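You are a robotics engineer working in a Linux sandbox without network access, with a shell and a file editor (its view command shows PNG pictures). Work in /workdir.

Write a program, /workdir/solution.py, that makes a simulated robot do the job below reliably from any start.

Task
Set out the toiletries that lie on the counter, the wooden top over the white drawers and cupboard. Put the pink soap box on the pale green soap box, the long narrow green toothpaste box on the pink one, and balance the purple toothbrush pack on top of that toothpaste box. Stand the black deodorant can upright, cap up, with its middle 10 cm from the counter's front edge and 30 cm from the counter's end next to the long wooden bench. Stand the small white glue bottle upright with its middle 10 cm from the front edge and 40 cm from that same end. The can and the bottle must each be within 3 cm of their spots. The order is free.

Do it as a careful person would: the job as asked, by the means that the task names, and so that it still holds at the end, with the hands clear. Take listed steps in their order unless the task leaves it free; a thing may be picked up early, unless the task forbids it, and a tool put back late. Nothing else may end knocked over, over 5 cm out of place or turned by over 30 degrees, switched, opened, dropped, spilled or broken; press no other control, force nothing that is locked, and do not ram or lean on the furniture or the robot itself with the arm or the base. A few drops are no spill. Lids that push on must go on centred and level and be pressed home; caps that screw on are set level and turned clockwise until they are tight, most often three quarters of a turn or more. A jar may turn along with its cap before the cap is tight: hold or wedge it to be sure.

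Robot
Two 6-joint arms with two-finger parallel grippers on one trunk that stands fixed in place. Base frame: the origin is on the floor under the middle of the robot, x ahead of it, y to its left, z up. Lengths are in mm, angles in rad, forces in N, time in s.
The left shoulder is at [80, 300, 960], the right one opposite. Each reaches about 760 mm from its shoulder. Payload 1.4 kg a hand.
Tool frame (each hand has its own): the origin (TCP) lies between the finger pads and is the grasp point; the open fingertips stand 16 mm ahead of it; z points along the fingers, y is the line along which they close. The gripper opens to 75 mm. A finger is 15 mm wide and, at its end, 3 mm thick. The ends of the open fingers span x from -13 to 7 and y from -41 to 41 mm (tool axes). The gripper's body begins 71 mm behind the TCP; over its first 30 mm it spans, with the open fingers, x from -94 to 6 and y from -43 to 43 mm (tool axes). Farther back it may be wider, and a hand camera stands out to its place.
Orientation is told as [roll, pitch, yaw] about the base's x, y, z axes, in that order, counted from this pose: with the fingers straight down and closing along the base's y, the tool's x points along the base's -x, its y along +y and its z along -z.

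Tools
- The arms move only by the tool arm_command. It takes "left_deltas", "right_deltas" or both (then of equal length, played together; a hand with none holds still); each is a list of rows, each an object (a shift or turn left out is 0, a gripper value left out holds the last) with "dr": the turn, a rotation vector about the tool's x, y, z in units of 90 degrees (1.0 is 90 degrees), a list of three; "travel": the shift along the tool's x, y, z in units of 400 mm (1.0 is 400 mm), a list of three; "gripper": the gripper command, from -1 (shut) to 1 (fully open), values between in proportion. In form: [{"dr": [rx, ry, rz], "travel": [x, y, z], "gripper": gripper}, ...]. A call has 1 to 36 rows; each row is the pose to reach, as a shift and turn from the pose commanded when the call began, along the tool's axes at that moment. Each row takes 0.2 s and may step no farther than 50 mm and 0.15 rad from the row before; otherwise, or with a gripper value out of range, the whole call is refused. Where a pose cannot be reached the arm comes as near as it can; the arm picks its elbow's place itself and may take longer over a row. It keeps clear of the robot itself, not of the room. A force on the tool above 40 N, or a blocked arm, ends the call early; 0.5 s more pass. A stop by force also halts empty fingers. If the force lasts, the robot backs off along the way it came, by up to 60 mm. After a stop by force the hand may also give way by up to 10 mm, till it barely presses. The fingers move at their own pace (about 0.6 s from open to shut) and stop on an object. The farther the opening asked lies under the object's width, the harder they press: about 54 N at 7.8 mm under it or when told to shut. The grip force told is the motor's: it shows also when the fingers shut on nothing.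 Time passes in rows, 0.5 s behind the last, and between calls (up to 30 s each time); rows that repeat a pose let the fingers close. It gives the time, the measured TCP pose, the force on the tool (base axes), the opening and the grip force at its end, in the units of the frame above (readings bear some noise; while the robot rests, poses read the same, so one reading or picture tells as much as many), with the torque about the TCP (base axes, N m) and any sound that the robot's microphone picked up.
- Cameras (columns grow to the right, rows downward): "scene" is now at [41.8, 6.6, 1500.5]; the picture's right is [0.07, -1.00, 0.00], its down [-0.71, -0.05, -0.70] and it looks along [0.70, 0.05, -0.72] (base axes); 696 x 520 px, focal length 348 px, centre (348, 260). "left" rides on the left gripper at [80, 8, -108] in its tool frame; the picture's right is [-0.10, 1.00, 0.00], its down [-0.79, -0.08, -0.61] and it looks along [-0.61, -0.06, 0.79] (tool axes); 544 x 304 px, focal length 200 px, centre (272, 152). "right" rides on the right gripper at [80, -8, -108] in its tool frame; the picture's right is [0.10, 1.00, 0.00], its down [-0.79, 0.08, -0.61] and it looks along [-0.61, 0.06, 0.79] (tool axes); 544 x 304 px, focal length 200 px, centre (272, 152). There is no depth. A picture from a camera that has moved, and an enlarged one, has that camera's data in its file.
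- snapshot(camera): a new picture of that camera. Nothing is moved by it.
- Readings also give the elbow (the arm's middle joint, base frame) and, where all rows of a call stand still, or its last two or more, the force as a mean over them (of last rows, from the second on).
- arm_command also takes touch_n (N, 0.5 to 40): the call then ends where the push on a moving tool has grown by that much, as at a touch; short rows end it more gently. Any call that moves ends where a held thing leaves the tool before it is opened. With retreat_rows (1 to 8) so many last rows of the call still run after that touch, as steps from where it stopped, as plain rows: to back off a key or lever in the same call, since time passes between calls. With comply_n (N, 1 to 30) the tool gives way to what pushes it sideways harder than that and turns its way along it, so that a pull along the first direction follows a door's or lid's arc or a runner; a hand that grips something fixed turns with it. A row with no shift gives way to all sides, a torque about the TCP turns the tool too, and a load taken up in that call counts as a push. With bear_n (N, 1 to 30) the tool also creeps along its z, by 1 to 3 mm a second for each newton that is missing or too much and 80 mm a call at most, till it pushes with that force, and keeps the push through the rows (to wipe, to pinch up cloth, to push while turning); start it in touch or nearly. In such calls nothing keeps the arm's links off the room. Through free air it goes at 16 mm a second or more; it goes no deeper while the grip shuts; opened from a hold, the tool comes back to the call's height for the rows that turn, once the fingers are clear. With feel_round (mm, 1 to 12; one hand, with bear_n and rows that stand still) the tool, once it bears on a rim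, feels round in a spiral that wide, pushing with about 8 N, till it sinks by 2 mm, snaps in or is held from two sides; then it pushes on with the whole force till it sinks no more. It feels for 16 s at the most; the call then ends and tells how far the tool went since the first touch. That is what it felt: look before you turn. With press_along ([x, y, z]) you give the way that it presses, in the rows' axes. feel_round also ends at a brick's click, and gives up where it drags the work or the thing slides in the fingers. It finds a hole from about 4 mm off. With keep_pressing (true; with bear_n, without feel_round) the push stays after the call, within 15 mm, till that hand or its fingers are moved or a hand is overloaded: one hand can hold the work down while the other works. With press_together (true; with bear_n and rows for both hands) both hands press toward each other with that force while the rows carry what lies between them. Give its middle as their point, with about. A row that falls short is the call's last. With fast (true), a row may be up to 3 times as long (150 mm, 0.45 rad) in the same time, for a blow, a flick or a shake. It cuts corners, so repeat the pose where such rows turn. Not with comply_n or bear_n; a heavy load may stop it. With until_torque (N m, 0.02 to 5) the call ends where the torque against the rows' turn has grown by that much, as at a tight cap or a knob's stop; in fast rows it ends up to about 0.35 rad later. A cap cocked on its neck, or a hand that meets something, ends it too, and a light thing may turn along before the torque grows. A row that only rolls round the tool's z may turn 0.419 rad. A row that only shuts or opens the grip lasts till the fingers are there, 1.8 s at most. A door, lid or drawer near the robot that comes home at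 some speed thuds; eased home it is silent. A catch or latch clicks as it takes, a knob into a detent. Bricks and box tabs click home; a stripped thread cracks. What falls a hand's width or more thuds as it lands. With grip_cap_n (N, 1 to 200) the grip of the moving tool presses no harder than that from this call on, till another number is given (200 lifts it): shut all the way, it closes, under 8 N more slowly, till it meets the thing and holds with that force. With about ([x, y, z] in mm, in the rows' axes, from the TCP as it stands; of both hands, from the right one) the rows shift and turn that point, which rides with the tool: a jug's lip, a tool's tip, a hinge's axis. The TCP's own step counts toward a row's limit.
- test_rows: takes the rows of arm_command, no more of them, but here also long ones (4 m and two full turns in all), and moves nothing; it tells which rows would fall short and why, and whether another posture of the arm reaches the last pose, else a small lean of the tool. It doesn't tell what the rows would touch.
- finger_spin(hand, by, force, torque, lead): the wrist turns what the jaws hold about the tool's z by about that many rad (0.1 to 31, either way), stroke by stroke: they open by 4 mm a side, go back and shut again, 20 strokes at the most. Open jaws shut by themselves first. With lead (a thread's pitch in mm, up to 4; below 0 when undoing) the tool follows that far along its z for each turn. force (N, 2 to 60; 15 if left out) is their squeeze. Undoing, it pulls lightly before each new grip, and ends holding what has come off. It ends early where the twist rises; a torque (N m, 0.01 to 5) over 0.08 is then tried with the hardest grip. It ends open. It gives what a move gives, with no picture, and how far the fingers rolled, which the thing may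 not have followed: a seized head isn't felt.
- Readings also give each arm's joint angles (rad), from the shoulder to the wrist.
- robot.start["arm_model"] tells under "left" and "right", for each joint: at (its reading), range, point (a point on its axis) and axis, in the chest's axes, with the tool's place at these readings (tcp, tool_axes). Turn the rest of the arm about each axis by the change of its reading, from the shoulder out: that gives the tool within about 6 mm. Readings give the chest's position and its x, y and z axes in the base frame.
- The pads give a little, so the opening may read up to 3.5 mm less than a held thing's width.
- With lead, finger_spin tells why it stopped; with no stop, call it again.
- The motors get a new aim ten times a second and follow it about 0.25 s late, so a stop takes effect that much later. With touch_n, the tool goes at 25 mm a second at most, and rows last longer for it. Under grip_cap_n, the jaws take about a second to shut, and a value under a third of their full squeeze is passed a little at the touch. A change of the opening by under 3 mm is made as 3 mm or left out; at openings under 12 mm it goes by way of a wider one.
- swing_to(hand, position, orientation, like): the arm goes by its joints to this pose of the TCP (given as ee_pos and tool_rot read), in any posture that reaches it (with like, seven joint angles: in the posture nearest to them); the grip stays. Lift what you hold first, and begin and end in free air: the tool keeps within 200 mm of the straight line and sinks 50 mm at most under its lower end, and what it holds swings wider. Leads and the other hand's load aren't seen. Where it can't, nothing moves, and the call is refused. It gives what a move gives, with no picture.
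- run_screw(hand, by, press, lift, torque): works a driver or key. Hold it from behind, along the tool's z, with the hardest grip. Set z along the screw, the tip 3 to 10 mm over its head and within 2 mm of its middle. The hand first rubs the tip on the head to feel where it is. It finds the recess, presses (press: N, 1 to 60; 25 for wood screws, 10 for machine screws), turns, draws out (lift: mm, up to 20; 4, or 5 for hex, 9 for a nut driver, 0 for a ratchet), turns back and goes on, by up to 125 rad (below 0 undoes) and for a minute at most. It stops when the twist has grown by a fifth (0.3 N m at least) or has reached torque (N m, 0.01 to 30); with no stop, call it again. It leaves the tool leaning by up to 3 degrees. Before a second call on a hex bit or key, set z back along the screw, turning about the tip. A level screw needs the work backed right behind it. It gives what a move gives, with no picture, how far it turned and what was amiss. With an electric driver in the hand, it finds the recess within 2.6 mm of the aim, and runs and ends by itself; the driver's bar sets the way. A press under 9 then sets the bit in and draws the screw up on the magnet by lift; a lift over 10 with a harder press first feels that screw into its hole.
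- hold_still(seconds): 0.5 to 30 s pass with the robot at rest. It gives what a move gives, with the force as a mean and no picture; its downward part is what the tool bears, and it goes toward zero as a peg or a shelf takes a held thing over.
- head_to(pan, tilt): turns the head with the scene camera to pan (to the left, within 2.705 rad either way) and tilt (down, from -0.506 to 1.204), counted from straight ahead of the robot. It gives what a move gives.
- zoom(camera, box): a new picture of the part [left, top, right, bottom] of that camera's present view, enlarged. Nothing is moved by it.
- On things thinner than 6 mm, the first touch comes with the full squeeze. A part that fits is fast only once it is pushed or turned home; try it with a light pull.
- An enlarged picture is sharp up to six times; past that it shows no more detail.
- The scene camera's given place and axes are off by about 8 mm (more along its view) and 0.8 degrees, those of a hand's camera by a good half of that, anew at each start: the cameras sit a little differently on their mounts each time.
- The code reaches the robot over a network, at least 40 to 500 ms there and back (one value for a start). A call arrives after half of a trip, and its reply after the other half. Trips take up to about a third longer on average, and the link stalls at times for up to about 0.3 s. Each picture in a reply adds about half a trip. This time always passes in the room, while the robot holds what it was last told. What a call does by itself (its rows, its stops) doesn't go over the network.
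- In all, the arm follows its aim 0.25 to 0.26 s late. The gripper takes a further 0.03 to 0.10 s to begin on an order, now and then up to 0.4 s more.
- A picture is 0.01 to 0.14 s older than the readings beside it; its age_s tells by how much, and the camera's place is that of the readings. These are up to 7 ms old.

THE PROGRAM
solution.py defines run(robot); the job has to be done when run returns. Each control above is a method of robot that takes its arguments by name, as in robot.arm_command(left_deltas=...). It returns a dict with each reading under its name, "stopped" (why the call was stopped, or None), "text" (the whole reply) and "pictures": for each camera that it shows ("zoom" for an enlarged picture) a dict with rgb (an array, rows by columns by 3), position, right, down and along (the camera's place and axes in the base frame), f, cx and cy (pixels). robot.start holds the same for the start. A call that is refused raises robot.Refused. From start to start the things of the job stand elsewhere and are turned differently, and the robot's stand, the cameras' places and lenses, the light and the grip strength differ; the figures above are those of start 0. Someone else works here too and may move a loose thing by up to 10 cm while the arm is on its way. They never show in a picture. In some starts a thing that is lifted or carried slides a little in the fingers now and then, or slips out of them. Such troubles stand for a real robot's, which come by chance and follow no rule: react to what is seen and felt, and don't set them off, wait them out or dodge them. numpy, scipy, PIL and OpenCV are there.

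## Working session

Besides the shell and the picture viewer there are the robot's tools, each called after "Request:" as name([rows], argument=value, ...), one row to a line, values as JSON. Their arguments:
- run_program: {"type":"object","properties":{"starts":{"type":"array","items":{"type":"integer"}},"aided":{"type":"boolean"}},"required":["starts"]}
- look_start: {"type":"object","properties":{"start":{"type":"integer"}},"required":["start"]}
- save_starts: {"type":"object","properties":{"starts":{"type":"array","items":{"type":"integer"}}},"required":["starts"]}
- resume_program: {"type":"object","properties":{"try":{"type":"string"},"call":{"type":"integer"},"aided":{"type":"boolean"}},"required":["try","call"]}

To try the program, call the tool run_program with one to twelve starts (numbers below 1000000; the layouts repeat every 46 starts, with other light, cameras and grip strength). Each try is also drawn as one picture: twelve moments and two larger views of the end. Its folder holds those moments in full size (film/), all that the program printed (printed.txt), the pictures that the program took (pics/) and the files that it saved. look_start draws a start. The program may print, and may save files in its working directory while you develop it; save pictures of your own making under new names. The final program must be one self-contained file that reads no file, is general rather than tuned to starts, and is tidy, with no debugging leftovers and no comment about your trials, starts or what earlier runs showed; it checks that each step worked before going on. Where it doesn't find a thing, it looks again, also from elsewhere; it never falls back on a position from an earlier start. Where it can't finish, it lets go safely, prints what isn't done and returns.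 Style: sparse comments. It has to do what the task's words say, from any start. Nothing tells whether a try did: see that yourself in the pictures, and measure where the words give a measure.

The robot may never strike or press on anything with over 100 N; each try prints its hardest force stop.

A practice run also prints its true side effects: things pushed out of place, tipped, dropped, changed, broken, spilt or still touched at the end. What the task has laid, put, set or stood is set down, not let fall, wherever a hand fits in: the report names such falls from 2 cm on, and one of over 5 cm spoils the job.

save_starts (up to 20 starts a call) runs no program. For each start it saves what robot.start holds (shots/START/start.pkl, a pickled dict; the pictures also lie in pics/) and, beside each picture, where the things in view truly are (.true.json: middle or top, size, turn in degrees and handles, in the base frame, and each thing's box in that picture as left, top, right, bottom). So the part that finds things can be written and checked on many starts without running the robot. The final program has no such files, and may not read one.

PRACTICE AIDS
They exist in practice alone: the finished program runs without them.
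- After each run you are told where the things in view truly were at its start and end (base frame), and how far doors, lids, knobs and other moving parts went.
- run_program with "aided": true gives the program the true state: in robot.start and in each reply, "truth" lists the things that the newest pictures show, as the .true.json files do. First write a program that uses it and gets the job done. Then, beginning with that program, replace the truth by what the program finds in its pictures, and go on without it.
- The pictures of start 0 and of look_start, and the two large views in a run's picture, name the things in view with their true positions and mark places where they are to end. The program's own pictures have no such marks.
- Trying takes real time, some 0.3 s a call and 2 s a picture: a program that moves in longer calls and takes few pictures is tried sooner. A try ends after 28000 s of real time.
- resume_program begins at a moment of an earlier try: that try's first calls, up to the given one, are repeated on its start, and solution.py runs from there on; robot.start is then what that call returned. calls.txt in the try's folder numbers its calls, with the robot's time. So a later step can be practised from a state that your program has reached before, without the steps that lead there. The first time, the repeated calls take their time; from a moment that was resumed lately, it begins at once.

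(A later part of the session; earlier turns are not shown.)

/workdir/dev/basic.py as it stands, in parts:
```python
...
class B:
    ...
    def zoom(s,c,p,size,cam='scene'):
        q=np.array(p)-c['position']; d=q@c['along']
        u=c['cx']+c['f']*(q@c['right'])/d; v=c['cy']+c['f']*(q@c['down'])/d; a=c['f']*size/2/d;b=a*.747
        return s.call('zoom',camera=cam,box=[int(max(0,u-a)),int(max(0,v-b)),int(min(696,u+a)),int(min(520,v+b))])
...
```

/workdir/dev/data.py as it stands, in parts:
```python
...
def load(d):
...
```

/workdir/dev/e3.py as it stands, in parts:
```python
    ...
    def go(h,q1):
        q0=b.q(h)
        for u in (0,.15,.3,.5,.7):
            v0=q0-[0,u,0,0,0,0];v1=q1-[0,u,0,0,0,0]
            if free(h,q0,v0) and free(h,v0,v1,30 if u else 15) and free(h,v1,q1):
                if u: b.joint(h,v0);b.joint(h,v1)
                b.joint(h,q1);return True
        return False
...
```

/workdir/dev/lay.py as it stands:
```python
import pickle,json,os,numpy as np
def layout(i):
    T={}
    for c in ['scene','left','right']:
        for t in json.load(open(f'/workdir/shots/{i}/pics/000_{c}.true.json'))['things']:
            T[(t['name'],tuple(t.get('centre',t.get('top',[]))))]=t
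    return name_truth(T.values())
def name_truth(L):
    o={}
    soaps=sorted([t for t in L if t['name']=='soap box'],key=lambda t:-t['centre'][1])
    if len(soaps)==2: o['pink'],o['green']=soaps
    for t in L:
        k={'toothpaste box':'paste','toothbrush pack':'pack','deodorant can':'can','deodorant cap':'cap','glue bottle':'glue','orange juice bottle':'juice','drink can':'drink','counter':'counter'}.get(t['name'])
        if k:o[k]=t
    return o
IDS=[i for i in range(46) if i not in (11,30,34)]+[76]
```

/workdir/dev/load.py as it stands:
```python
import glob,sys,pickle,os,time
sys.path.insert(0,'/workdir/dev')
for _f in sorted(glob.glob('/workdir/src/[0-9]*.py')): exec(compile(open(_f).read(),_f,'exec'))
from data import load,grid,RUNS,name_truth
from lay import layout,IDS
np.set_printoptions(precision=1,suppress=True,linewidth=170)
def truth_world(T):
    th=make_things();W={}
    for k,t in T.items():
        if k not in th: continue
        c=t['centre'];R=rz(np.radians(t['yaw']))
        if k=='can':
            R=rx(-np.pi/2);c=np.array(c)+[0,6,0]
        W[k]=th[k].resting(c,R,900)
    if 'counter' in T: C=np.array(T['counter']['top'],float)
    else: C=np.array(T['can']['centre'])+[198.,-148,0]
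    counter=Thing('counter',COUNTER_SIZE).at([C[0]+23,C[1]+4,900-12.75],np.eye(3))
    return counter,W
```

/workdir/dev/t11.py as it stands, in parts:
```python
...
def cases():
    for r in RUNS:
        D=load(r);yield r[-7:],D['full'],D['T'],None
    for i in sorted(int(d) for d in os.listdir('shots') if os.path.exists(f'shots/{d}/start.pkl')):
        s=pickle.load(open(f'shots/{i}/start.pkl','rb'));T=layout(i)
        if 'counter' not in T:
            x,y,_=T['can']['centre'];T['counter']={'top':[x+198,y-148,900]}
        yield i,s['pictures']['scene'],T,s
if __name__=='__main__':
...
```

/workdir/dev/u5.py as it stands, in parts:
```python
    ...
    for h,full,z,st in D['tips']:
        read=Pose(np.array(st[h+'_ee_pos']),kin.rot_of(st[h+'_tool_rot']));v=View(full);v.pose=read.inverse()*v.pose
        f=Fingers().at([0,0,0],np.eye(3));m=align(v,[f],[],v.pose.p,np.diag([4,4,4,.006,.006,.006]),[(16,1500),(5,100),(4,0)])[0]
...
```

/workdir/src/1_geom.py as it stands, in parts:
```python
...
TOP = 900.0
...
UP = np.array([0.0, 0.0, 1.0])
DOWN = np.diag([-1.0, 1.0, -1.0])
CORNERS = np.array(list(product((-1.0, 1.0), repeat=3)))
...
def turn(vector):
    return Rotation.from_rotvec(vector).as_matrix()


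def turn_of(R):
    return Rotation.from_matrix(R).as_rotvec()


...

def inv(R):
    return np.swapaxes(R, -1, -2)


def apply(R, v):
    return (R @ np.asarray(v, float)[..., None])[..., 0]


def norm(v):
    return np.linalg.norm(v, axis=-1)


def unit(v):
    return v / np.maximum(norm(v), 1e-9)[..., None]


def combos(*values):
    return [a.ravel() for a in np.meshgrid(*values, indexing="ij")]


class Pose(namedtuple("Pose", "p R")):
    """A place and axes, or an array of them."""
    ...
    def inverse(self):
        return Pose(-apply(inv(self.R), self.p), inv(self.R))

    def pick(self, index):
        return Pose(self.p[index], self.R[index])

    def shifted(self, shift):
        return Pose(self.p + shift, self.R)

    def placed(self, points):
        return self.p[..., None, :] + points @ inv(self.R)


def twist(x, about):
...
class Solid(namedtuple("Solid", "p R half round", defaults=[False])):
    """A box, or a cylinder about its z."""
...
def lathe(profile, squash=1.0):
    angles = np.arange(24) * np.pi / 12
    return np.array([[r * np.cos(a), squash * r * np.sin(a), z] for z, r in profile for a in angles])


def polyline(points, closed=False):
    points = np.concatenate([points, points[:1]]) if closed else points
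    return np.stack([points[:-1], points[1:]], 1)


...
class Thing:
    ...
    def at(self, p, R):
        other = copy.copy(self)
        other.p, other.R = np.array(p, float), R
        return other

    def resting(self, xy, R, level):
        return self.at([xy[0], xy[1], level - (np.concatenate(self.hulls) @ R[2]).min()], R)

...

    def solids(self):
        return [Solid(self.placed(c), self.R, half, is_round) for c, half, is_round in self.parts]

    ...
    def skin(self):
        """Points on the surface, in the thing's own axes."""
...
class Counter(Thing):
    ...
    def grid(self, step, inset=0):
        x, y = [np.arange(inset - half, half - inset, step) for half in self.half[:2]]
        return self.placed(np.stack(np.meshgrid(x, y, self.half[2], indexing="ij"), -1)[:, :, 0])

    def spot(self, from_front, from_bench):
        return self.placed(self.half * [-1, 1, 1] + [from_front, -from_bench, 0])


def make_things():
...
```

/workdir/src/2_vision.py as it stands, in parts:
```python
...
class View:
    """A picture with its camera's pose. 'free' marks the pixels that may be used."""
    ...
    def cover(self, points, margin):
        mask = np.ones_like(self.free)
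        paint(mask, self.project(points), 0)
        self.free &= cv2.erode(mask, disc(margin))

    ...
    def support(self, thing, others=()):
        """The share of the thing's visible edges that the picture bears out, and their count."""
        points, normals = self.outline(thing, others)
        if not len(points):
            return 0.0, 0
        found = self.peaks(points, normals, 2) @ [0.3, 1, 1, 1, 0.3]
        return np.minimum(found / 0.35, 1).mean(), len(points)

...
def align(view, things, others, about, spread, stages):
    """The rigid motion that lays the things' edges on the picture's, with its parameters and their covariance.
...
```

```bash
cd /workdir && cat > src/3_arm.py <<'E'


# -------------------------------------------------------------------- arms

UPPER_ARM, FOREARM, BEND, WRIST, TOOL = 264.0, 252.25, 0.2402, 73.9, np.array([44.0, 0, 166.4])
# Joints: swivel, shoulder, elbow, wrist pitch, wrist yaw, roll.
LOWEST = np.array([-2.4, -1.4, 0.45, -1.52, -1.38, -2.03])
HIGHEST = np.array([2.4, 2.0, 2.8, 1.52, 1.38, 2.03])
RESERVE = np.array([0.05, 0.05, 0.17, 0.07, 0.07, 0.07])
WIDEST = 75.0


class Setback(Exception):
    """A step did not work."""


def finger_points(opening):
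    sections = ((16, -2, 3.5), (4, -13, 7), (-8, -25, 12), (-20, -38, 18), (-32, -58, 25), (-44, -88, 28), (-62, -88, 24))
    return np.array([(x, opening / 2 + y, z) for z, back, thickness in sections
                     for x in np.linspace(7, back, 2 + int((7 - back) / 22)) for y in (0 if z > -10 else 3, thickness)])


def hand_points(opening):
    """Balls (x, y, z, radius) that mark out the gripper and its camera, in the tool's axes."""
    finger = finger_points(opening)
    hard = np.concatenate([finger, finger * [1, -1, 1], np.stack(combos(np.linspace(6, -92, 5), np.linspace(-44, 44, 7), -64), 1),
                           np.stack(combos((6, -92), (-44, 0, 44), -82), 1)])
    balls = [(-44, 0, -100, 30), (-44, 0, -130, 30), (-44, 0, -160, 30), (-78, 0, -92, 16), (86, 0, -117, 20)]
    return np.concatenate([np.pad(hard, ((0, 0), (0, 1))), balls, [(x, 0, -118, 7) for x in (0, 22, 44, 66)]])


def gap(points, radii, solids):
    """The least distance of each set of balls from the solids."""
    least = np.full(points.shape[:-2], 60.0)
    for solid in solids:
        near = norm(points - solid.p) < norm(solid.half) + radii + 60
        distance = np.full(near.shape, 200.0)
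        distance[near] = solid.distance(points[near])
        least = np.minimum(least, (distance - radii).min(-1))
    return least


class Fingers(Thing):
    """The outline that the open fingers show to their own camera."""

    def __init__(self):
        super().__init__("fingers", (0, 0, 0))
        self.p, self.R = np.zeros(3), np.eye(3)

    def edges(self, eye):
        outline = np.array([[-45, 3.1, -27.8], [-20, 0.9, -1.2], [-2, 0, 13.8], [6.5, 0.9, 15.8], [6.8, 3.8, 15.6],
                            [7, 5.4, 6], [7, 8.7, -12], [7, 15.9, -29.3]]) + [0, WIDEST / 2, 0]
        return self.placed(np.concatenate([polyline(outline), polyline(outline * [1, -1, 1])]))


class Arm:
    """'offset' leads from the tool's pose as read to its pose in the map; 'held' is a thing in the tool's axes."""

    def __init__(self, robot, name):
        self.robot, self.name, self.reading = robot, name, robot.start
        self.side = 1.0 if name == "left" else -1.0
        self.base = np.array([60, 300 * self.side, 960.0])
        self.parked = np.array([1.15 * self.side, -0.35, 1.75, 1.2, 0, 0])
        self.offset = np.zeros(6)
        self.looked_from = self.mount = self.held = None

    def read(self):
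        angles = self.reading[self.name + "_tool_rot"]
        return Pose(np.array(self.reading[self.name + "_ee_pos"], float), Rotation.from_euler("xyz", angles).as_matrix() @ DOWN)

    def opening(self):
        return self.reading[self.name + "_gripper_width"]

    def mapped(self, read):
        return Pose(read.p + self.offset[:3], turn(self.offset[3:]) @ read.R)

    def unmapped(self, pose):
        return Pose(pose.p - self.offset[:3], turn(-self.offset[3:]) @ pose.R)

    def pose(self):
        return self.mapped(self.read())

    def joints(self, pose):
        pose = self.unmapped(pose)
        wrist = pose.p - pose.R @ TOOL - self.base
        swivel = np.arctan2(wrist[..., 1], wrist[..., 0])
        M = rz(-swivel) @ pose.R
        pitch = np.arctan2(M[..., 0, 2], M[..., 2, 2]) % (2 * np.pi)
        out, up = norm(wrist[..., :2]) - 20 - WRIST * np.sin(pitch), wrist[..., 2] - WRIST * np.cos(pitch)
        bend = np.arccos(np.clip((out ** 2 + up ** 2 - UPPER_ARM ** 2 - FOREARM ** 2) / (2 * UPPER_ARM * FOREARM), -1, 1))
        shoulder = np.arctan2(out, up) - np.arctan2(FOREARM * np.sin(bend), UPPER_ARM + FOREARM * np.cos(bend))
        return np.stack([swivel, shoulder, bend + BEND, pitch - shoulder - bend - BEND,
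                         -np.arcsin(np.clip(M[..., 1, 2], -1, 1)), np.arctan2(M[..., 1, 0], M[..., 1, 1])], -1)

    def links(self, q):
        """Shoulder, elbow, wrist pitch and wrist yaw joint, and the axes of the link that ends in the last."""
        swivel, pitch = rz(q[..., 0]), q[..., 1:4].sum(-1)
        shoulder = self.base + 20 * swivel[..., 0]
        elbow = shoulder + UPPER_ARM * (swivel @ ry(q[..., 1]))[..., 2]
        wrist = elbow + FOREARM * (swivel @ ry(q[..., 1] + q[..., 2] - BEND))[..., 2]
        axes = swivel @ ry(pitch)
        return shoulder, elbow, wrist, wrist + WRIST * axes[..., 2], axes

    def tool(self, q):
        *_, yaw_joint, axes = self.links(q)
        R = axes @ rx(q[..., 4]) @ rz(q[..., 5])
        return self.mapped(Pose(yaw_joint + R @ TOOL, R))

    def strain(self, pose, reserve=1.0):
        """How awkward the pose is for the arm; infinite where it is out of reach."""
        q = self.joints(pose)
        slack = np.minimum(q - LOWEST, HIGHEST - q) - reserve * RESERVE
        cost = np.exp(-np.maximum(slack, 0) / 0.15).sum(-1) + q ** 2 @ [0.3, 0, 0, 0, 0.3, 0.1]
        return np.where(slack.min(-1) > 0, cost, np.inf)

    def clearance(self, pose, solids, opening, held=None):
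        """The least distance of the arm, its hand and what that holds from the solids."""
        shoulder, elbow, wrist, yaw_joint, axes = self.links(self.joints(pose))
        arm = np.stack([shoulder + (elbow - shoulder) * t for t in (0.5, 0.75, 1)]
                       + [elbow + (wrist - elbow) * t for t in (0.2, 0.4, 0.6, 0.8, 1)]
                       + [(wrist + yaw_joint) / 2] + [yaw_joint - axes[..., 0] * d for d in (55, 80, -40)], -2)
        hand = hand_points(opening)
        if held:
            hand = np.concatenate([hand, np.pad(held.placed(held.skin()), ((0, 0), (0, 1)))])
        points = np.concatenate([pose.placed(hand[:, :3]), arm + self.offset[:3]], -2)
        return gap(points, np.append(hand[:, 3], [42, 45, 52, 48, 42, 42, 42, 45, 45, 36, 36, 28]), solids)

    def command(self, rows, **options):
        self.reading = self.robot.arm_command(**{self.name + "_deltas": rows}, **options)
        if "out of reach" in self.reading["text"]:
            raise Setback(f"the {self.name} arm fell short")
        return self.reading["stopped"]

    def follow(self, poses, **options):
        """Runs through the poses; returns why it stopped early, or None."""
        for part in np.array_split(np.arange(len(poses.p)), 1 + len(poses.p) // 36):
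            steps = self.read().inverse() * self.unmapped(poses.pick(part))
            stopped = self.command([{"travel": (p / 400).tolist(), "dr": (turn_of(R) / (np.pi / 2)).tolist()}
                                    for p, R in zip(*steps)], **options)
            if stopped:
                return stopped
        return None

    def line(self, goal, step):
        start = self.pose()
        swing = turn_of(goal.R @ start.R.T)
        count = int(max(norm(goal.p - start.p) / step, norm(swing) / 0.1)) + 1
        t = np.linspace(0, 1, count + 1)[1:, None]
        return Pose(start.p + t * (goal.p - start.p), turn(t * swing) @ start.R)

    def glide(self, goal, step=15, within=np.inf, **options):
        """Goes straight to the pose, and makes up for what the soft joints leave over."""
        for _ in range(3):
            stopped = self.follow(self.line(goal, step), **options)
            if stopped:
                raise Setback(stopped)
            if norm(self.pose().p - goal.p) + 40 * norm(turn_of(self.pose().R.T @ goal.R)) < within:
                break

    def sweep(self, stations, step):
        """Joint angles along straight legs through the stations, at most a step of the tool apart."""
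        stations, path = np.array(stations), []
        for a, b in zip(stations, stations[1:]):
            poses = self.tool(np.linspace(a, b, 21))
            widest = max(norm(np.diff(poses.p, axis=0)).max(), 300 * norm(turn_of(poses.R[1:] @ inv(poses.R[:-1]))).max())
            path.append(np.linspace(a, b, 2 + int(20 * widest / step))[1:])
        return np.concatenate(path)

    def route(self, goal, solids):
        start, lift = self.joints(self.pose()), np.array([0, -1.0, 0, 0, 0, 0])
        first, last = self.clearance(self.tool(np.array([start, goal])), solids, self.opening(), self.held) - 2
        ways = [[]] + [way for u in (0.1, 0.2, 0.35, 0.55)
                       for way in ([(start + goal) / 2 + u * lift], [start + u * lift, goal + u * lift])]
        for spread in np.linspace(0.05, 0.4, 80):
            vias = np.array([start, goal]) + RANDOM.uniform(0, 0.6, (2, 1)) * lift + RANDOM.normal(0, spread, (2, 6))
            ways.append(np.clip(vias, LOWEST + RESERVE, HIGHEST - RESERVE))
        for vias in ways:
            poses = self.tool(self.sweep([start, *vias, goal], 12))
            steps = np.arange(len(poses.p))
            needed = np.minimum(22, np.minimum(first + 1.5 * steps, last + 1.5 * steps[::-1]))
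            if (self.clearance(poses, solids, self.opening(), self.held) > needed).all():
                return [start, *vias, goal]
        raise Setback(f"the {self.name} arm has no free way")

    def travel(self, goal, solids):
        stopped = self.follow(self.tool(self.sweep(self.route(goal, solids), 28 if self.held else 36)))
        if stopped:
            raise Setback(stopped)

    def grip(self, opening, **options):
        self.command([{"gripper": 2 * opening / WIDEST - 1}] * 2, **options)

    def view(self):
        """What the hand's camera sees past the fingers, in the tool's axes."""
        view = View(self.robot.snapshot(camera=self.name)["pictures"][self.name])
        view.pose = self.mount
        finger = finger_points(self.opening())
        for part in (finger, finger * [1, -1, 1], CORNERS * [50, 44, 13] + [-43, 0, -69]):
            view.cover(part, 3)
        return view

    def find_mount(self):
        """Measures the camera's place on the hand by the open fingers."""
        pictures = [self.robot.snapshot(camera=self.name)["pictures"][self.name],
                    self.robot.zoom(camera=self.name, box=[181, 90, 363, 192])["pictures"]["zoom"]]
        views = [View(picture) for picture in pictures]
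        self.mount = self.read().inverse() * views[0].pose
        for view, scale, stages in zip(views, (1.0, 0.3), ([(16, 1500), (4, 0)], [(6, 100), (4, 0)])):
            view.pose = self.mount
            spread = scale * np.diag([4, 4, 4, 0.006, 0.006, 0.006])
            view.pose = align(view, [Fingers()], [], self.mount.p, spread, stages)[0].inverse() * self.mount
            if view.support(Fingers())[0] > 0.5:
                self.mount = view.pose
E
python - <<'E'
s=open('/workdir/src/1_geom.py').read()
a=s.index('def rx(');b=s.index('def inv(')
s=s[:a]+'''def about_axis(angle, i, j):
    R = np.zeros(np.shape(angle) + (3, 3)) + np.eye(3)
    R[..., i, i] = R[..., j, j] = np.cos(angle)
    R[..., j, i] = np.sin(angle)
    R[..., i, j] = -R[..., j, i]
    return R


def rx(angle):
    return about_axis(angle, 1, 2)


def ry(angle):
    return about_axis(angle, 2, 0)


def rz(angle):
    return about_axis(angle, 0, 1)


'''+s[b:]
s=s.replace('''    def placed(self, points):
        return self.p + points @ self.R.T

    def heights''','''    def pose(self):
        return Pose(self.p, self.R)

    def placed(self, points):
        return self.p + points @ self.R.T

    def heights''')
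s=s.replace('''    def solids(self):
        return [Solid(self.placed(c)''','''    def footing(self):
        """The heading of its longer level side, and its half length, width and height as it rests."""
        upright = np.abs(self.R[2]).argmax()
        long, short = sorted({0, 1, 2} - {upright}, key=lambda axis: -self.half[axis])
        return np.arctan2(self.R[1, long], self.R[0, long]), self.half[[long, short, upright]]

    def solids(self):
        return [Solid(self.placed(c)''')
open('/workdir/src/1_geom.py','w').write(s)
E
cat > src/4_plan.py <<'E'


# ---------------------------------------------------------------- planning

Grasps = namedtuple("Grasps", "pick grip cost")
Goals = namedtuple("Goals", "pose cost")
Plan = namedtuple("Plan", "arm pick goals cost")
HOVER = 60.0


def way_out(pose):
    """The way by which the open fingers come and go."""
    direction = 0.6 * UP - pose.R[..., 2]
    return unit(direction - pose.R[..., 1] * (direction * pose.R[..., 1]).sum(-1)[..., None])


def backed_off(pose, distance=HOVER):
    return pose.shifted(distance * way_out(pose))


def grip_width(thing):
    return 2 * thing.parts[1][1][1] if isinstance(thing, Pack) else 2 * thing.footing()[1][1]


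def opening_for(thing):
    return min(WIDEST, grip_width(thing) + (20 if isinstance(thing, Pack) else 30))


def tip_depth(R, opening):
    """How far the lowest corner of the fingertips lies under the TCP."""
    tips = np.stack(combos((-2, 7), (-opening / 2 - 3.5, opening / 2 + 3.5), 16), 1)
    return -(R[..., 2, :] @ tips.T).min(-1)


def grasps(thing, count=5000):
    """Random grasps: the tool as it picks the thing, and in the thing's axes once the jaws have squared it."""
    heading, (length, _, height) = thing.footing()
    bottom, top = thing.heights()
    heading = heading + np.pi * RANDOM.integers(0, 2, count)
    tilt = RANDOM.uniform(-1.0, 1.0, count)
    lean = RANDOM.uniform(-0.3, 0.3, count) * RANDOM.choice([0, 0.5, 1], count)
    offset = RANDOM.uniform(-1, 1, count) * (14 if isinstance(thing, Bottle) else max(0.7 * length - 10, 0))
    cost = (lean / 0.09) ** 2 + (offset / (0.3 * length)) ** 2 + 0.5 * tilt ** 2
    level = thing.p[2] - 4 + RANDOM.uniform(0, 1, count) * max(height - 25, 0)
    if isinstance(thing, Bottle) and height > length:
        askew = RANDOM.uniform(-np.pi / 2, np.pi / 2, count)
        heading, tilt, lean, offset = heading + askew, 1.4 * tilt, 0 * lean, 0 * offset
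        cost = np.sin(askew) ** 2 * (2 if thing.symmetry else 0)
        level = bottom + 2 * thing.parts[0][1][2] * RANDOM.uniform(0.45, 0.65, count)
    square, R = rz(heading) @ ry(tilt) @ DOWN, rz(heading) @ rx(lean) @ ry(tilt) @ DOWN
    p = thing.p + offset[:, None] * rz(heading)[..., 0]
    p[:, 2] = np.maximum(level, bottom + tip_depth(R, opening_for(thing)) + (4 if isinstance(thing, Pack) else 6))
    p[:, :2] -= 5 * R[:, :2, 2]
    bite = top - p[:, 2] + tip_depth(square, 0) - grip_width(thing) / 2 * np.abs(lean)
    cost = np.where(bite > min(0.55 * (top - bottom), 32), cost, np.inf)
    squared = Pose(thing.p + apply(square @ inv(R), p - thing.p), square)
    return Grasps(Pose(p, R), thing.pose().inverse() * squared, cost)


def ease(arm, pose, opening, reserve=1.0, loaded=False):
    """The cost of working at the poses, by the joints and the height over the counter alone."""
    before = pose.shifted(UP * 0.75 * HOVER) if loaded else pose
    cost = np.maximum(arm.strain(pose, reserve), arm.strain(before, reserve)) + 0.3 * arm.strain(backed_off(pose), reserve)
    ok = np.isfinite(cost)
    hand = hand_points(opening)
    lowest = pose.p[ok, 2] + (pose.R[ok, 2] @ hand[:, :3].T - hand[:, 3] - 0.06 * norm(hand[:, :3] - UP * 16) + 2.5).min(-1)
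    cost[ok] += np.where(lowest > TOP + 2 + reserve, 0, np.inf)
    return cost


def crowding(arm, pose, opening, solids, own, reserve=1.0):
    """The cost of the nearness of other things at the poses; 'own' is the thing between the fingers, in their axes."""
    room = np.min([arm.clearance(backed_off(pose, d), solids, opening) - 0.08 * d for d in (0, HOVER / 2, HOVER)], 0)
    hand = hand_points(opening)
    inside = gap(own.pose.inverse().placed(hand[:, :3]), hand[:, 3], own.thing.at(np.zeros(3), np.eye(3)).solids())
    return np.where((room > 1 + 2 * reserve) & (inside > 1), 8 * np.exp(-np.maximum(room, 0) / 8), np.inf)


Held = namedtuple("Held", "thing pose")


def cheapest(cost, extra, batch=150, batches=10):
    """The index with the least cost plus extra(indices), which is slow and never negative; None if there is none."""
    order = np.argsort(cost)[:np.isfinite(cost).sum()]
    if len(order) > batch * batches:
        order = order[np.unique(np.geomspace(batch, batch + len(order) - 1, batch * batches).astype(int) - batch).clip(0, len(order) - 1)]
    best, least = None, np.inf
    for start in range(0, len(order), batch):
        indices = order[start:start + batch]
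        if cost[indices[0]] + 0.3 > least:
            break
        total = cost[indices] + extra(indices)
        if total.min() < least:
            best, least = indices[total.argmin()], total.min()
    return best, least


def plan_move(arm, thing, goals, solids):
    """The best grasp with which the arm can bring the thing to one of the goals, or None."""
    options, opening = grasps(thing), opening_for(thing)
    pick_cost = options.cost + ease(arm, options.pick, opening)
    usable = np.flatnonzero(np.isfinite(pick_cost))[:800]
    g, k = combos(usable, np.flatnonzero(np.isfinite(goals.cost)))
    if len(g) > 40000:
        g, k = RANDOM.permutation(np.stack([g, k], 1))[:40000].T
    place = goals.pose.pick(k) * options.grip.pick(g)

    def extra(i):
        own = Held(thing, options.grip.pick(g[i]).inverse())
        return crowding(arm, options.pick.pick(g[i]), opening, solids, own) + crowding(arm, place.pick(i), opening, solids, own)

    best, cost = cheapest(pick_cost[g] + goals.cost[k] + ease(arm, place, opening, loaded=True), extra)
    return None if best is None else Plan(arm, options.pick.pick(g[best]), goals, cost)


def plan_place(arm, goals, solids, reserve):
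    """The best of the goals for what the arm holds, or None."""
    place, opening = goals.pose * arm.held.pose().inverse(), opening_for(arm.held.at(*goals.pose.pick(0)))

    def extra(i):
        room = np.min([arm.clearance(backed_off(place.pick(i), d), solids, opening) for d in (0, HOVER / 2, HOVER)], 0)
        return np.where(room > 1, 8 * np.exp(-np.maximum(room, 0) / 8), np.inf)

    best, _ = cheapest(goals.cost + ease(arm, place, opening, reserve, loaded=True), extra)
    return None if best is None else goals.pose.pick(best)


def free_goals(thing, pose, cost, others, least=5):
    room = gap(pose.placed(thing.skin()), 0.0, [solid for other in others for solid in other.solids()])
    return Goals(pose, np.where(room > least, cost + 3 * np.exp(-np.maximum(room - least, 0) / 8), np.inf))


def stack_goals(thing, support, others):
    """On the middle of the support, best in line with it."""
    askew = np.arange(48) * np.pi / 24
    p = thing.resting(support.p, np.eye(3), support.heights()[1]).p
    pose = Pose(np.tile(p, (len(askew), 1)), rz(support.footing()[0] + askew))
    cost = (8 if isinstance(thing, Pack) else 3) * np.abs(np.sin(askew))
    return free_goals(thing, pose, cost, [other for other in others if other.heights()[1] > support.heights()[1] + 1], 1)


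def spot_goals(thing, spot, others):
    shifts = np.concatenate([np.zeros((1, 3)), lathe([(0, 9), (0, 17)])[::3]])
    i, yaw = combos(np.arange(len(shifts)), np.arange(36) * np.pi / 18)
    p = thing.resting(spot, np.eye(3), TOP).p + shifts[i]
    return free_goals(thing, Pose(p, rz(yaw)), (norm(shifts[i]) / 4) ** 2, others)


def spare_goals(thing, rest, counter, others, count=400):
    """Free places on the counter's front half, the nearer to the thing the better."""
    places = counter.grid(10, inset=60).reshape(-1, 3)
    places = RANDOM.permutation(places[places[:, 0] < counter.p[0] - 40])[:count]
    p = places + UP * (thing.resting((0, 0), rest, TOP).p[2] - TOP)
    pose = Pose(p, rz(RANDOM.uniform(-np.pi, np.pi, count)) @ rest)
    return free_goals(thing, pose, norm(p - thing.p) / 150, others, 25)
E
cat > dev/p1.py <<'E'
exec(open('/workdir/dev/load.py').read())
class FakeRobot: start={}
def one(i):
    c,W=truth_world(layout(i));th=make_things()
    for k,d in (('juice',(-88,330)),('drink',(-128,430)),('can',(-198,154)),('glue',(-80,100))):
        if k not in W: W[k]=th[k].resting(c.p[:2]-[23,4]+d,rx(-np.pi/2) if k=='can' else np.eye(3),900)
    arms=[Arm(FakeRobot,n) for n in('left','right')];o=[]
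    for k,g in (('pink','green'),('can',(100,300)),('glue',(100,400)),('paste','pink'),('pack','paste')):
        others=[t for n,t in W.items() if n!=k];S=[s for t in others for s in t.solids()];t0=time.time()
        G=stack_goals(W[k],W[g],others) if isinstance(g,str) else spot_goals(W[k],c.spot(*g),others)
        P=[p for a in arms for p in [plan_move(a,W[k],G,S)] if p];j=np.argmin(G.cost);goal=G.pose.pick(j)
        if P:
            p=min(P,key=lambda p:p.cost);p.arm.held=W[k].at(*(p.pick.inverse()*W[k]));g2=plan_place(p.arm,G,S,0)
            o.append(f'{k}:{p.arm.name[0]}{p.cost:4.1f} t{np.degrees(np.arccos(-p.pick.R[2,2])):2.0f} l{np.degrees(abs(p.pick.R[2,1])):2.0f} a{np.degrees(np.arccos(min(1,abs(g2.R[:,0]@goal.R[:,0])))) if g2 else -1:2.0f}')
            if g2: goal=g2
        else: o.append(f'{k}:  ------------   ')
        W[k]=W[k].at(*goal)
    return f'{i:2} '+' | '.join(o)
if __name__=='__main__':
    from multiprocessing import Pool
    with Pool(2) as P: print('\n'.join(P.map(one,IDS)))
E
export OMP_NUM_THREADS=1 OPENBLAS_NUM_THREADS=1; time python dev/p1.py 2>&1 | tail -50
```

```text
multiprocessing.pool.RemoteTraceback: 
"""
Traceback (most recent call last):
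  File "/workdir/dev/p1.py", line 10, in one
    G=stack_goals(W[k],W[g],others) if isinstance(g,str) else spot_goals(W[k],c.spot(*g),others)
                                                                              ^^^^^^
AttributeError: 'Thing' object has no attribute 'spot'
"""

The above exception was the direct cause of the following exception:

Traceback (most recent call last):
  File "/workdir/dev/p1.py", line 21, in <module>
    with Pool(2) as P: print('\n'.join(P.map(one,IDS)))
                                       ~~~~~^^^^^^^^^
AttributeError: 'Thing' object has no attribute 'spot'
real	0m3.849s
user	0m6.313s
sys	0m0.307s
```

```bash
cd /workdir && sed -i "s/Thing('counter',COUNTER_SIZE)/Counter()/" dev/load.py; export OMP_NUM_THREADS=1 OPENBLAS_NUM_THREADS=1; time python dev/p1.py 2>&1 | tail -50
```

```text
 0 pink:l 3.9 t31 l 3 a 0 | can:l 3.1 t29 l 3 a20 | glue:l 1.4 t48 l 0 a50 | paste:r 5.6 t40 l 3 a15 | pack:r11.5 t49 l 5 a15
 1 pink:l 4.7 t50 l 2 a 0 | can:l 5.3 t34 l 8 a10 | glue:l 1.9 t52 l 0 a60 | paste:r 7.7 t29 l 5 a60 | pack:  ------------   
 2 pink:r 3.2 t36 l 2 a 0 | can:l 4.5 t36 l 7 a20 | glue:l 0.8 t59 l 0 a50 | paste:r 3.6 t36 l 3 a 0 | pack:  ------------   
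 3 pink:r 4.8 t46 l 3 a 8 | can:l 4.8 t36 l 7 a20 | glue:l 1.4 t59 l 0 a20 | paste:r 4.6 t48 l 3 a 7 | pack:  ------------   
 4 pink:r 4.7 t37 l 4 a 0 | can:l10.4 t22 l14 a70 | glue:l 4.6 t56 l 0 a40 | paste:  ------------    | pack:  ------------   
 5 pink:r 5.4 t30 l 1 a 8 | can:l 5.6 t35 l 7 a10 | glue:l 2.1 t52 l 0 a70 | paste:r12.0 t34 l 8 a38 | pack:  ------------   
 6 pink:l 3.9 t36 l 2 a 0 | can:l 2.3 t30 l 0 a30 | glue:l 1.2 t56 l 0 a50 | paste:r 6.3 t33 l 3 a22 | pack:  ------------   
 7 pink:r 3.3 t36 l 2 a 0 | can:l 3.2 t34 l 5 a20 | glue:r 0.8 t60 l 0 a20 | paste:r 3.8 t38 l 3 a 0 | pack:  ------------   
 8 pink:r 4.8 t28 l 4 a 0 | can:l 3.7 t32 l 5 a10 | glue:l 3.0 t32 l 0 a50 | paste:  ------------    | pack:  ------------   
 9 pink:  ------------    | can:l 4.5 t27 l 6 a20 | glue:l 1.8 t58 l 0 a90 | paste:r 6.9 t48 l 4 a 8 | pack:  ------------   
10 pink:r 3.6 t49 l 3 a 0 | can:l16.3 t31 l14 a 0 | glue:l 0.8 t59 l 0 a20 | paste:r 3.6 t35 l 2 a 0 | pack:  ------------   
12 pink:r 8.3 t37 l 3 a 0 | can:l 7.6 t31 l11 a10 | glue:l 2.8 t55 l 0 a60 | paste:r 3.7 t39 l 2 a 0 | pack:  ------------   
13 pink:r 4.5 t38 l 4 a 0 | can:l 2.4 t32 l 0 a30 | glue:l 1.1 t56 l 0 a50 | paste:r 5.1 t24 l 5 a 0 | pack:r 5.6 t47 l 3 a 0
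14 pink:r 3.9 t32 l 3 a 0 | can:l 4.8 t34 l 5 a10 | glue:l 2.7 t59 l 0 a70 | paste:r 5.2 t32 l 5 a 0 | pack:l10.2 t49 l 1 a 0
15 pink:l 3.8 t43 l 2 a 0 | can:l 4.0 t30 l 5 a20 | glue:l 0.9 t56 l 0 a20 | paste:r 6.1 t37 l 4 a30 | pack:r10.6 t50 l 4 a 0
16 pink:r 3.7 t45 l 3 a 0 | can:l 6.6 t24 l 7 a70 | glue:l 6.7 t47 l 0 a70 | paste:r 5.1 t29 l 4 a 0 | pack:r 5.2 t45 l 3 a 0
17 pink:r 4.3 t51 l 3 a 0 | can:l 4.0 t30 l 6 a10 | glue:l 2.0 t58 l 0 a60 | paste:r 4.4 t22 l 3 a 0 | pack:r10.0 t50 l 4 a 0
18 pink:r 3.4 t36 l 2 a 0 | can:l 7.4 t23 l12 a90 | glue:l 0.7 t59 l 0 a 0 | paste:r 6.8 t52 l 9 a 0 | pack:  ------------   
19 pink:r 5.7 t46 l 2 a15 | can:l 4.9 t24 l 7 a10 | glue:l 1.3 t51 l 0 a40 | paste:r 4.9 t42 l 3 a 7 | pack:  ------------   
20 pink:l 4.4 t41 l 2 a 8 | can:l 7.1 t29 l10 a 0 | glue:l 0.6 t59 l 0 a10 | paste:r 3.9 t33 l 2 a 0 | pack:  ------------   
21 pink:r 4.1 t37 l 2 a 0 | can:l 3.5 t23 l 3 a20 | glue:l 1.9 t54 l 0 a70 | paste:r 5.1 t30 l 6 a 0 | pack:r 5.8 t49 l 4 a 0
22 pink:l 5.7 t51 l 3 a 7 | can:l 3.7 t24 l 5 a20 | glue:l 1.9 t50 l 0 a10 | paste:  ------------    | pack:  ------------   
23 pink:l 4.6 t50 l 3 a 0 | can:l 4.4 t35 l 7 a10 | glue:l 0.7 t55 l 0 a20 | paste:r 6.4 t35 l 3 a30 | pack:  ------------   
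24 pink:l 3.7 t51 l 3 a 0 | can:l 5.9 t26 l 8 a10 | glue:l 0.8 t55 l 0 a 0 | paste:r 5.9 t49 l 3 a30 | pack:  ------------   
25 pink:r 3.3 t27 l 1 a 0 | can:l 3.2 t32 l 4 a20 | glue:r 0.7 t59 l 0 a10 | paste:r 3.8 t41 l 3 a 0 | pack:r 6.0 t50 l 3 a 0
26 pink:r 3.6 t37 l 2 a 0 | can:l 4.8 t34 l 7 a20 | glue:l 2.8 t59 l 0 a10 | paste:r 8.4 t33 l 2 a 7 | pack:r10.9 t50 l 5 a 7
27 pink:l 5.7 t51 l 4 a 0 | can:l 3.3 t30 l 3 a20 | glue:l 1.4 t58 l 0 a60 | paste:r 5.4 t40 l 4 a 8 | pack:r 7.5 t49 l 1 a 8
28 pink:r 5.0 t49 l 6 a 0 | can:l 4.3 t26 l 7 a10 | glue:l 2.2 t45 l 0 a 0 | paste:r 4.9 t25 l 3 a 0 | pack:r 6.7 t49 l 5 a 0
29 pink:r 5.9 t36 l 5 a 8 | can:l 5.2 t34 l 5 a40 | glue:l 2.5 t58 l 0 a10 | paste:r 5.3 t44 l 4 a 8 | pack:r 9.7 t49 l 0 a15
31 pink:r 3.4 t31 l 3 a 0 | can:l 4.6 t37 l 7 a20 | glue:l 4.2 t54 l 0 a50 | paste:r 3.7 t39 l 3 a 0 | pack:r10.0 t50 l 5 a 0
32 pink:r 3.3 t40 l 2 a 0 | can:l 2.8 t30 l 0 a40 | glue:l 4.8 t30 l 0 a60 | paste:r 3.8 t26 l 3 a 0 | pack:  ------------   
33 pink:l 4.3 t35 l 2 a 0 | can:l11.3 t34 l13 a50 | glue:l 0.9 t59 l 0 a10 | paste:r 6.1 t37 l 4 a 7 | pack:  ------------   
35 pink:l 6.4 t51 l 4 a38 | can:l 4.6 t33 l 7 a20 | glue:l 2.1 t44 l 0 a80 | paste:r 3.9 t43 l 3 a 0 | pack:  ------------   
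36 pink:r 3.6 t38 l 3 a 0 | can:l 2.9 t34 l 2 a20 | glue:l 0.9 t58 l 0 a50 | paste:r 5.9 t32 l 6 a 0 | pack:  ------------   
37 pink:r 3.3 t41 l 1 a 0 | can:l 3.4 t29 l 5 a10 | glue:l 2.0 t54 l 0 a30 | paste:r 3.8 t29 l 3 a 0 | pack:  ------------   
38 pink:l 7.0 t51 l 4 a30 | can:l 5.2 t34 l 6 a60 | glue:l 5.5 t56 l 0 a50 | paste:r 3.9 t45 l 3 a 0 | pack:r 8.7 t49 l 2 a 0
39 pink:l 6.6 t51 l 3 a45 | can:l10.4 t33 l13 a 0 | glue:l 1.3 t56 l 0 a50 | paste:r 5.1 t49 l 3 a15 | pack:  ------------   
40 pink:r 4.5 t37 l 3 a 0 | can:l 4.3 t24 l 6 a10 | glue:l 2.2 t58 l 0 a50 | paste:r 4.5 t41 l 2 a 0 | pack:r 6.8 t50 l 5 a 0
41 pink:r 5.5 t33 l 3 a 7 | can:l 4.1 t27 l 5 a20 | glue:l 1.2 t58 l 0 a20 | paste:r 5.2 t39 l 3 a 8 | pack:r 7.7 t49 l 3 a 8
42 pink:r 4.1 t43 l 2 a 0 | can:l 3.7 t23 l 5 a10 | glue:l 2.6 t56 l 0 a70 | paste:  ------------    | pack:  ------------   
43 pink:l 8.3 t52 l 5 a30 | can:l 8.2 t40 l12 a10 | glue:l 1.0 t58 l 0 a20 | paste:r12.6 t30 l 9 a23 | pack:  ------------   
44 pink:r 4.2 t39 l 4 a 0 | can:l 4.3 t32 l 6 a20 | glue:l 1.2 t51 l 0 a20 | paste:r 4.0 t34 l 3 a 0 | pack:r 7.6 t48 l 2 a 0
45 pink:r 4.8 t31 l 3 a 0 | can:l 3.0 t27 l 3 a20 | glue:l 1.0 t56 l 0 a30 | paste:  ------------    | pack:  ------------   
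76 pink:l 4.0 t51 l 4 a 0 | can:l 6.7 t29 l 9 a10 | glue:l 3.2 t55 l 0 a90 | paste:r 4.0 t48 l 3 a 0 | pack:r 9.4 t47 l 5 a 0
real	0m41.905s
user	1m15.200s
sys	0m0.790s
```

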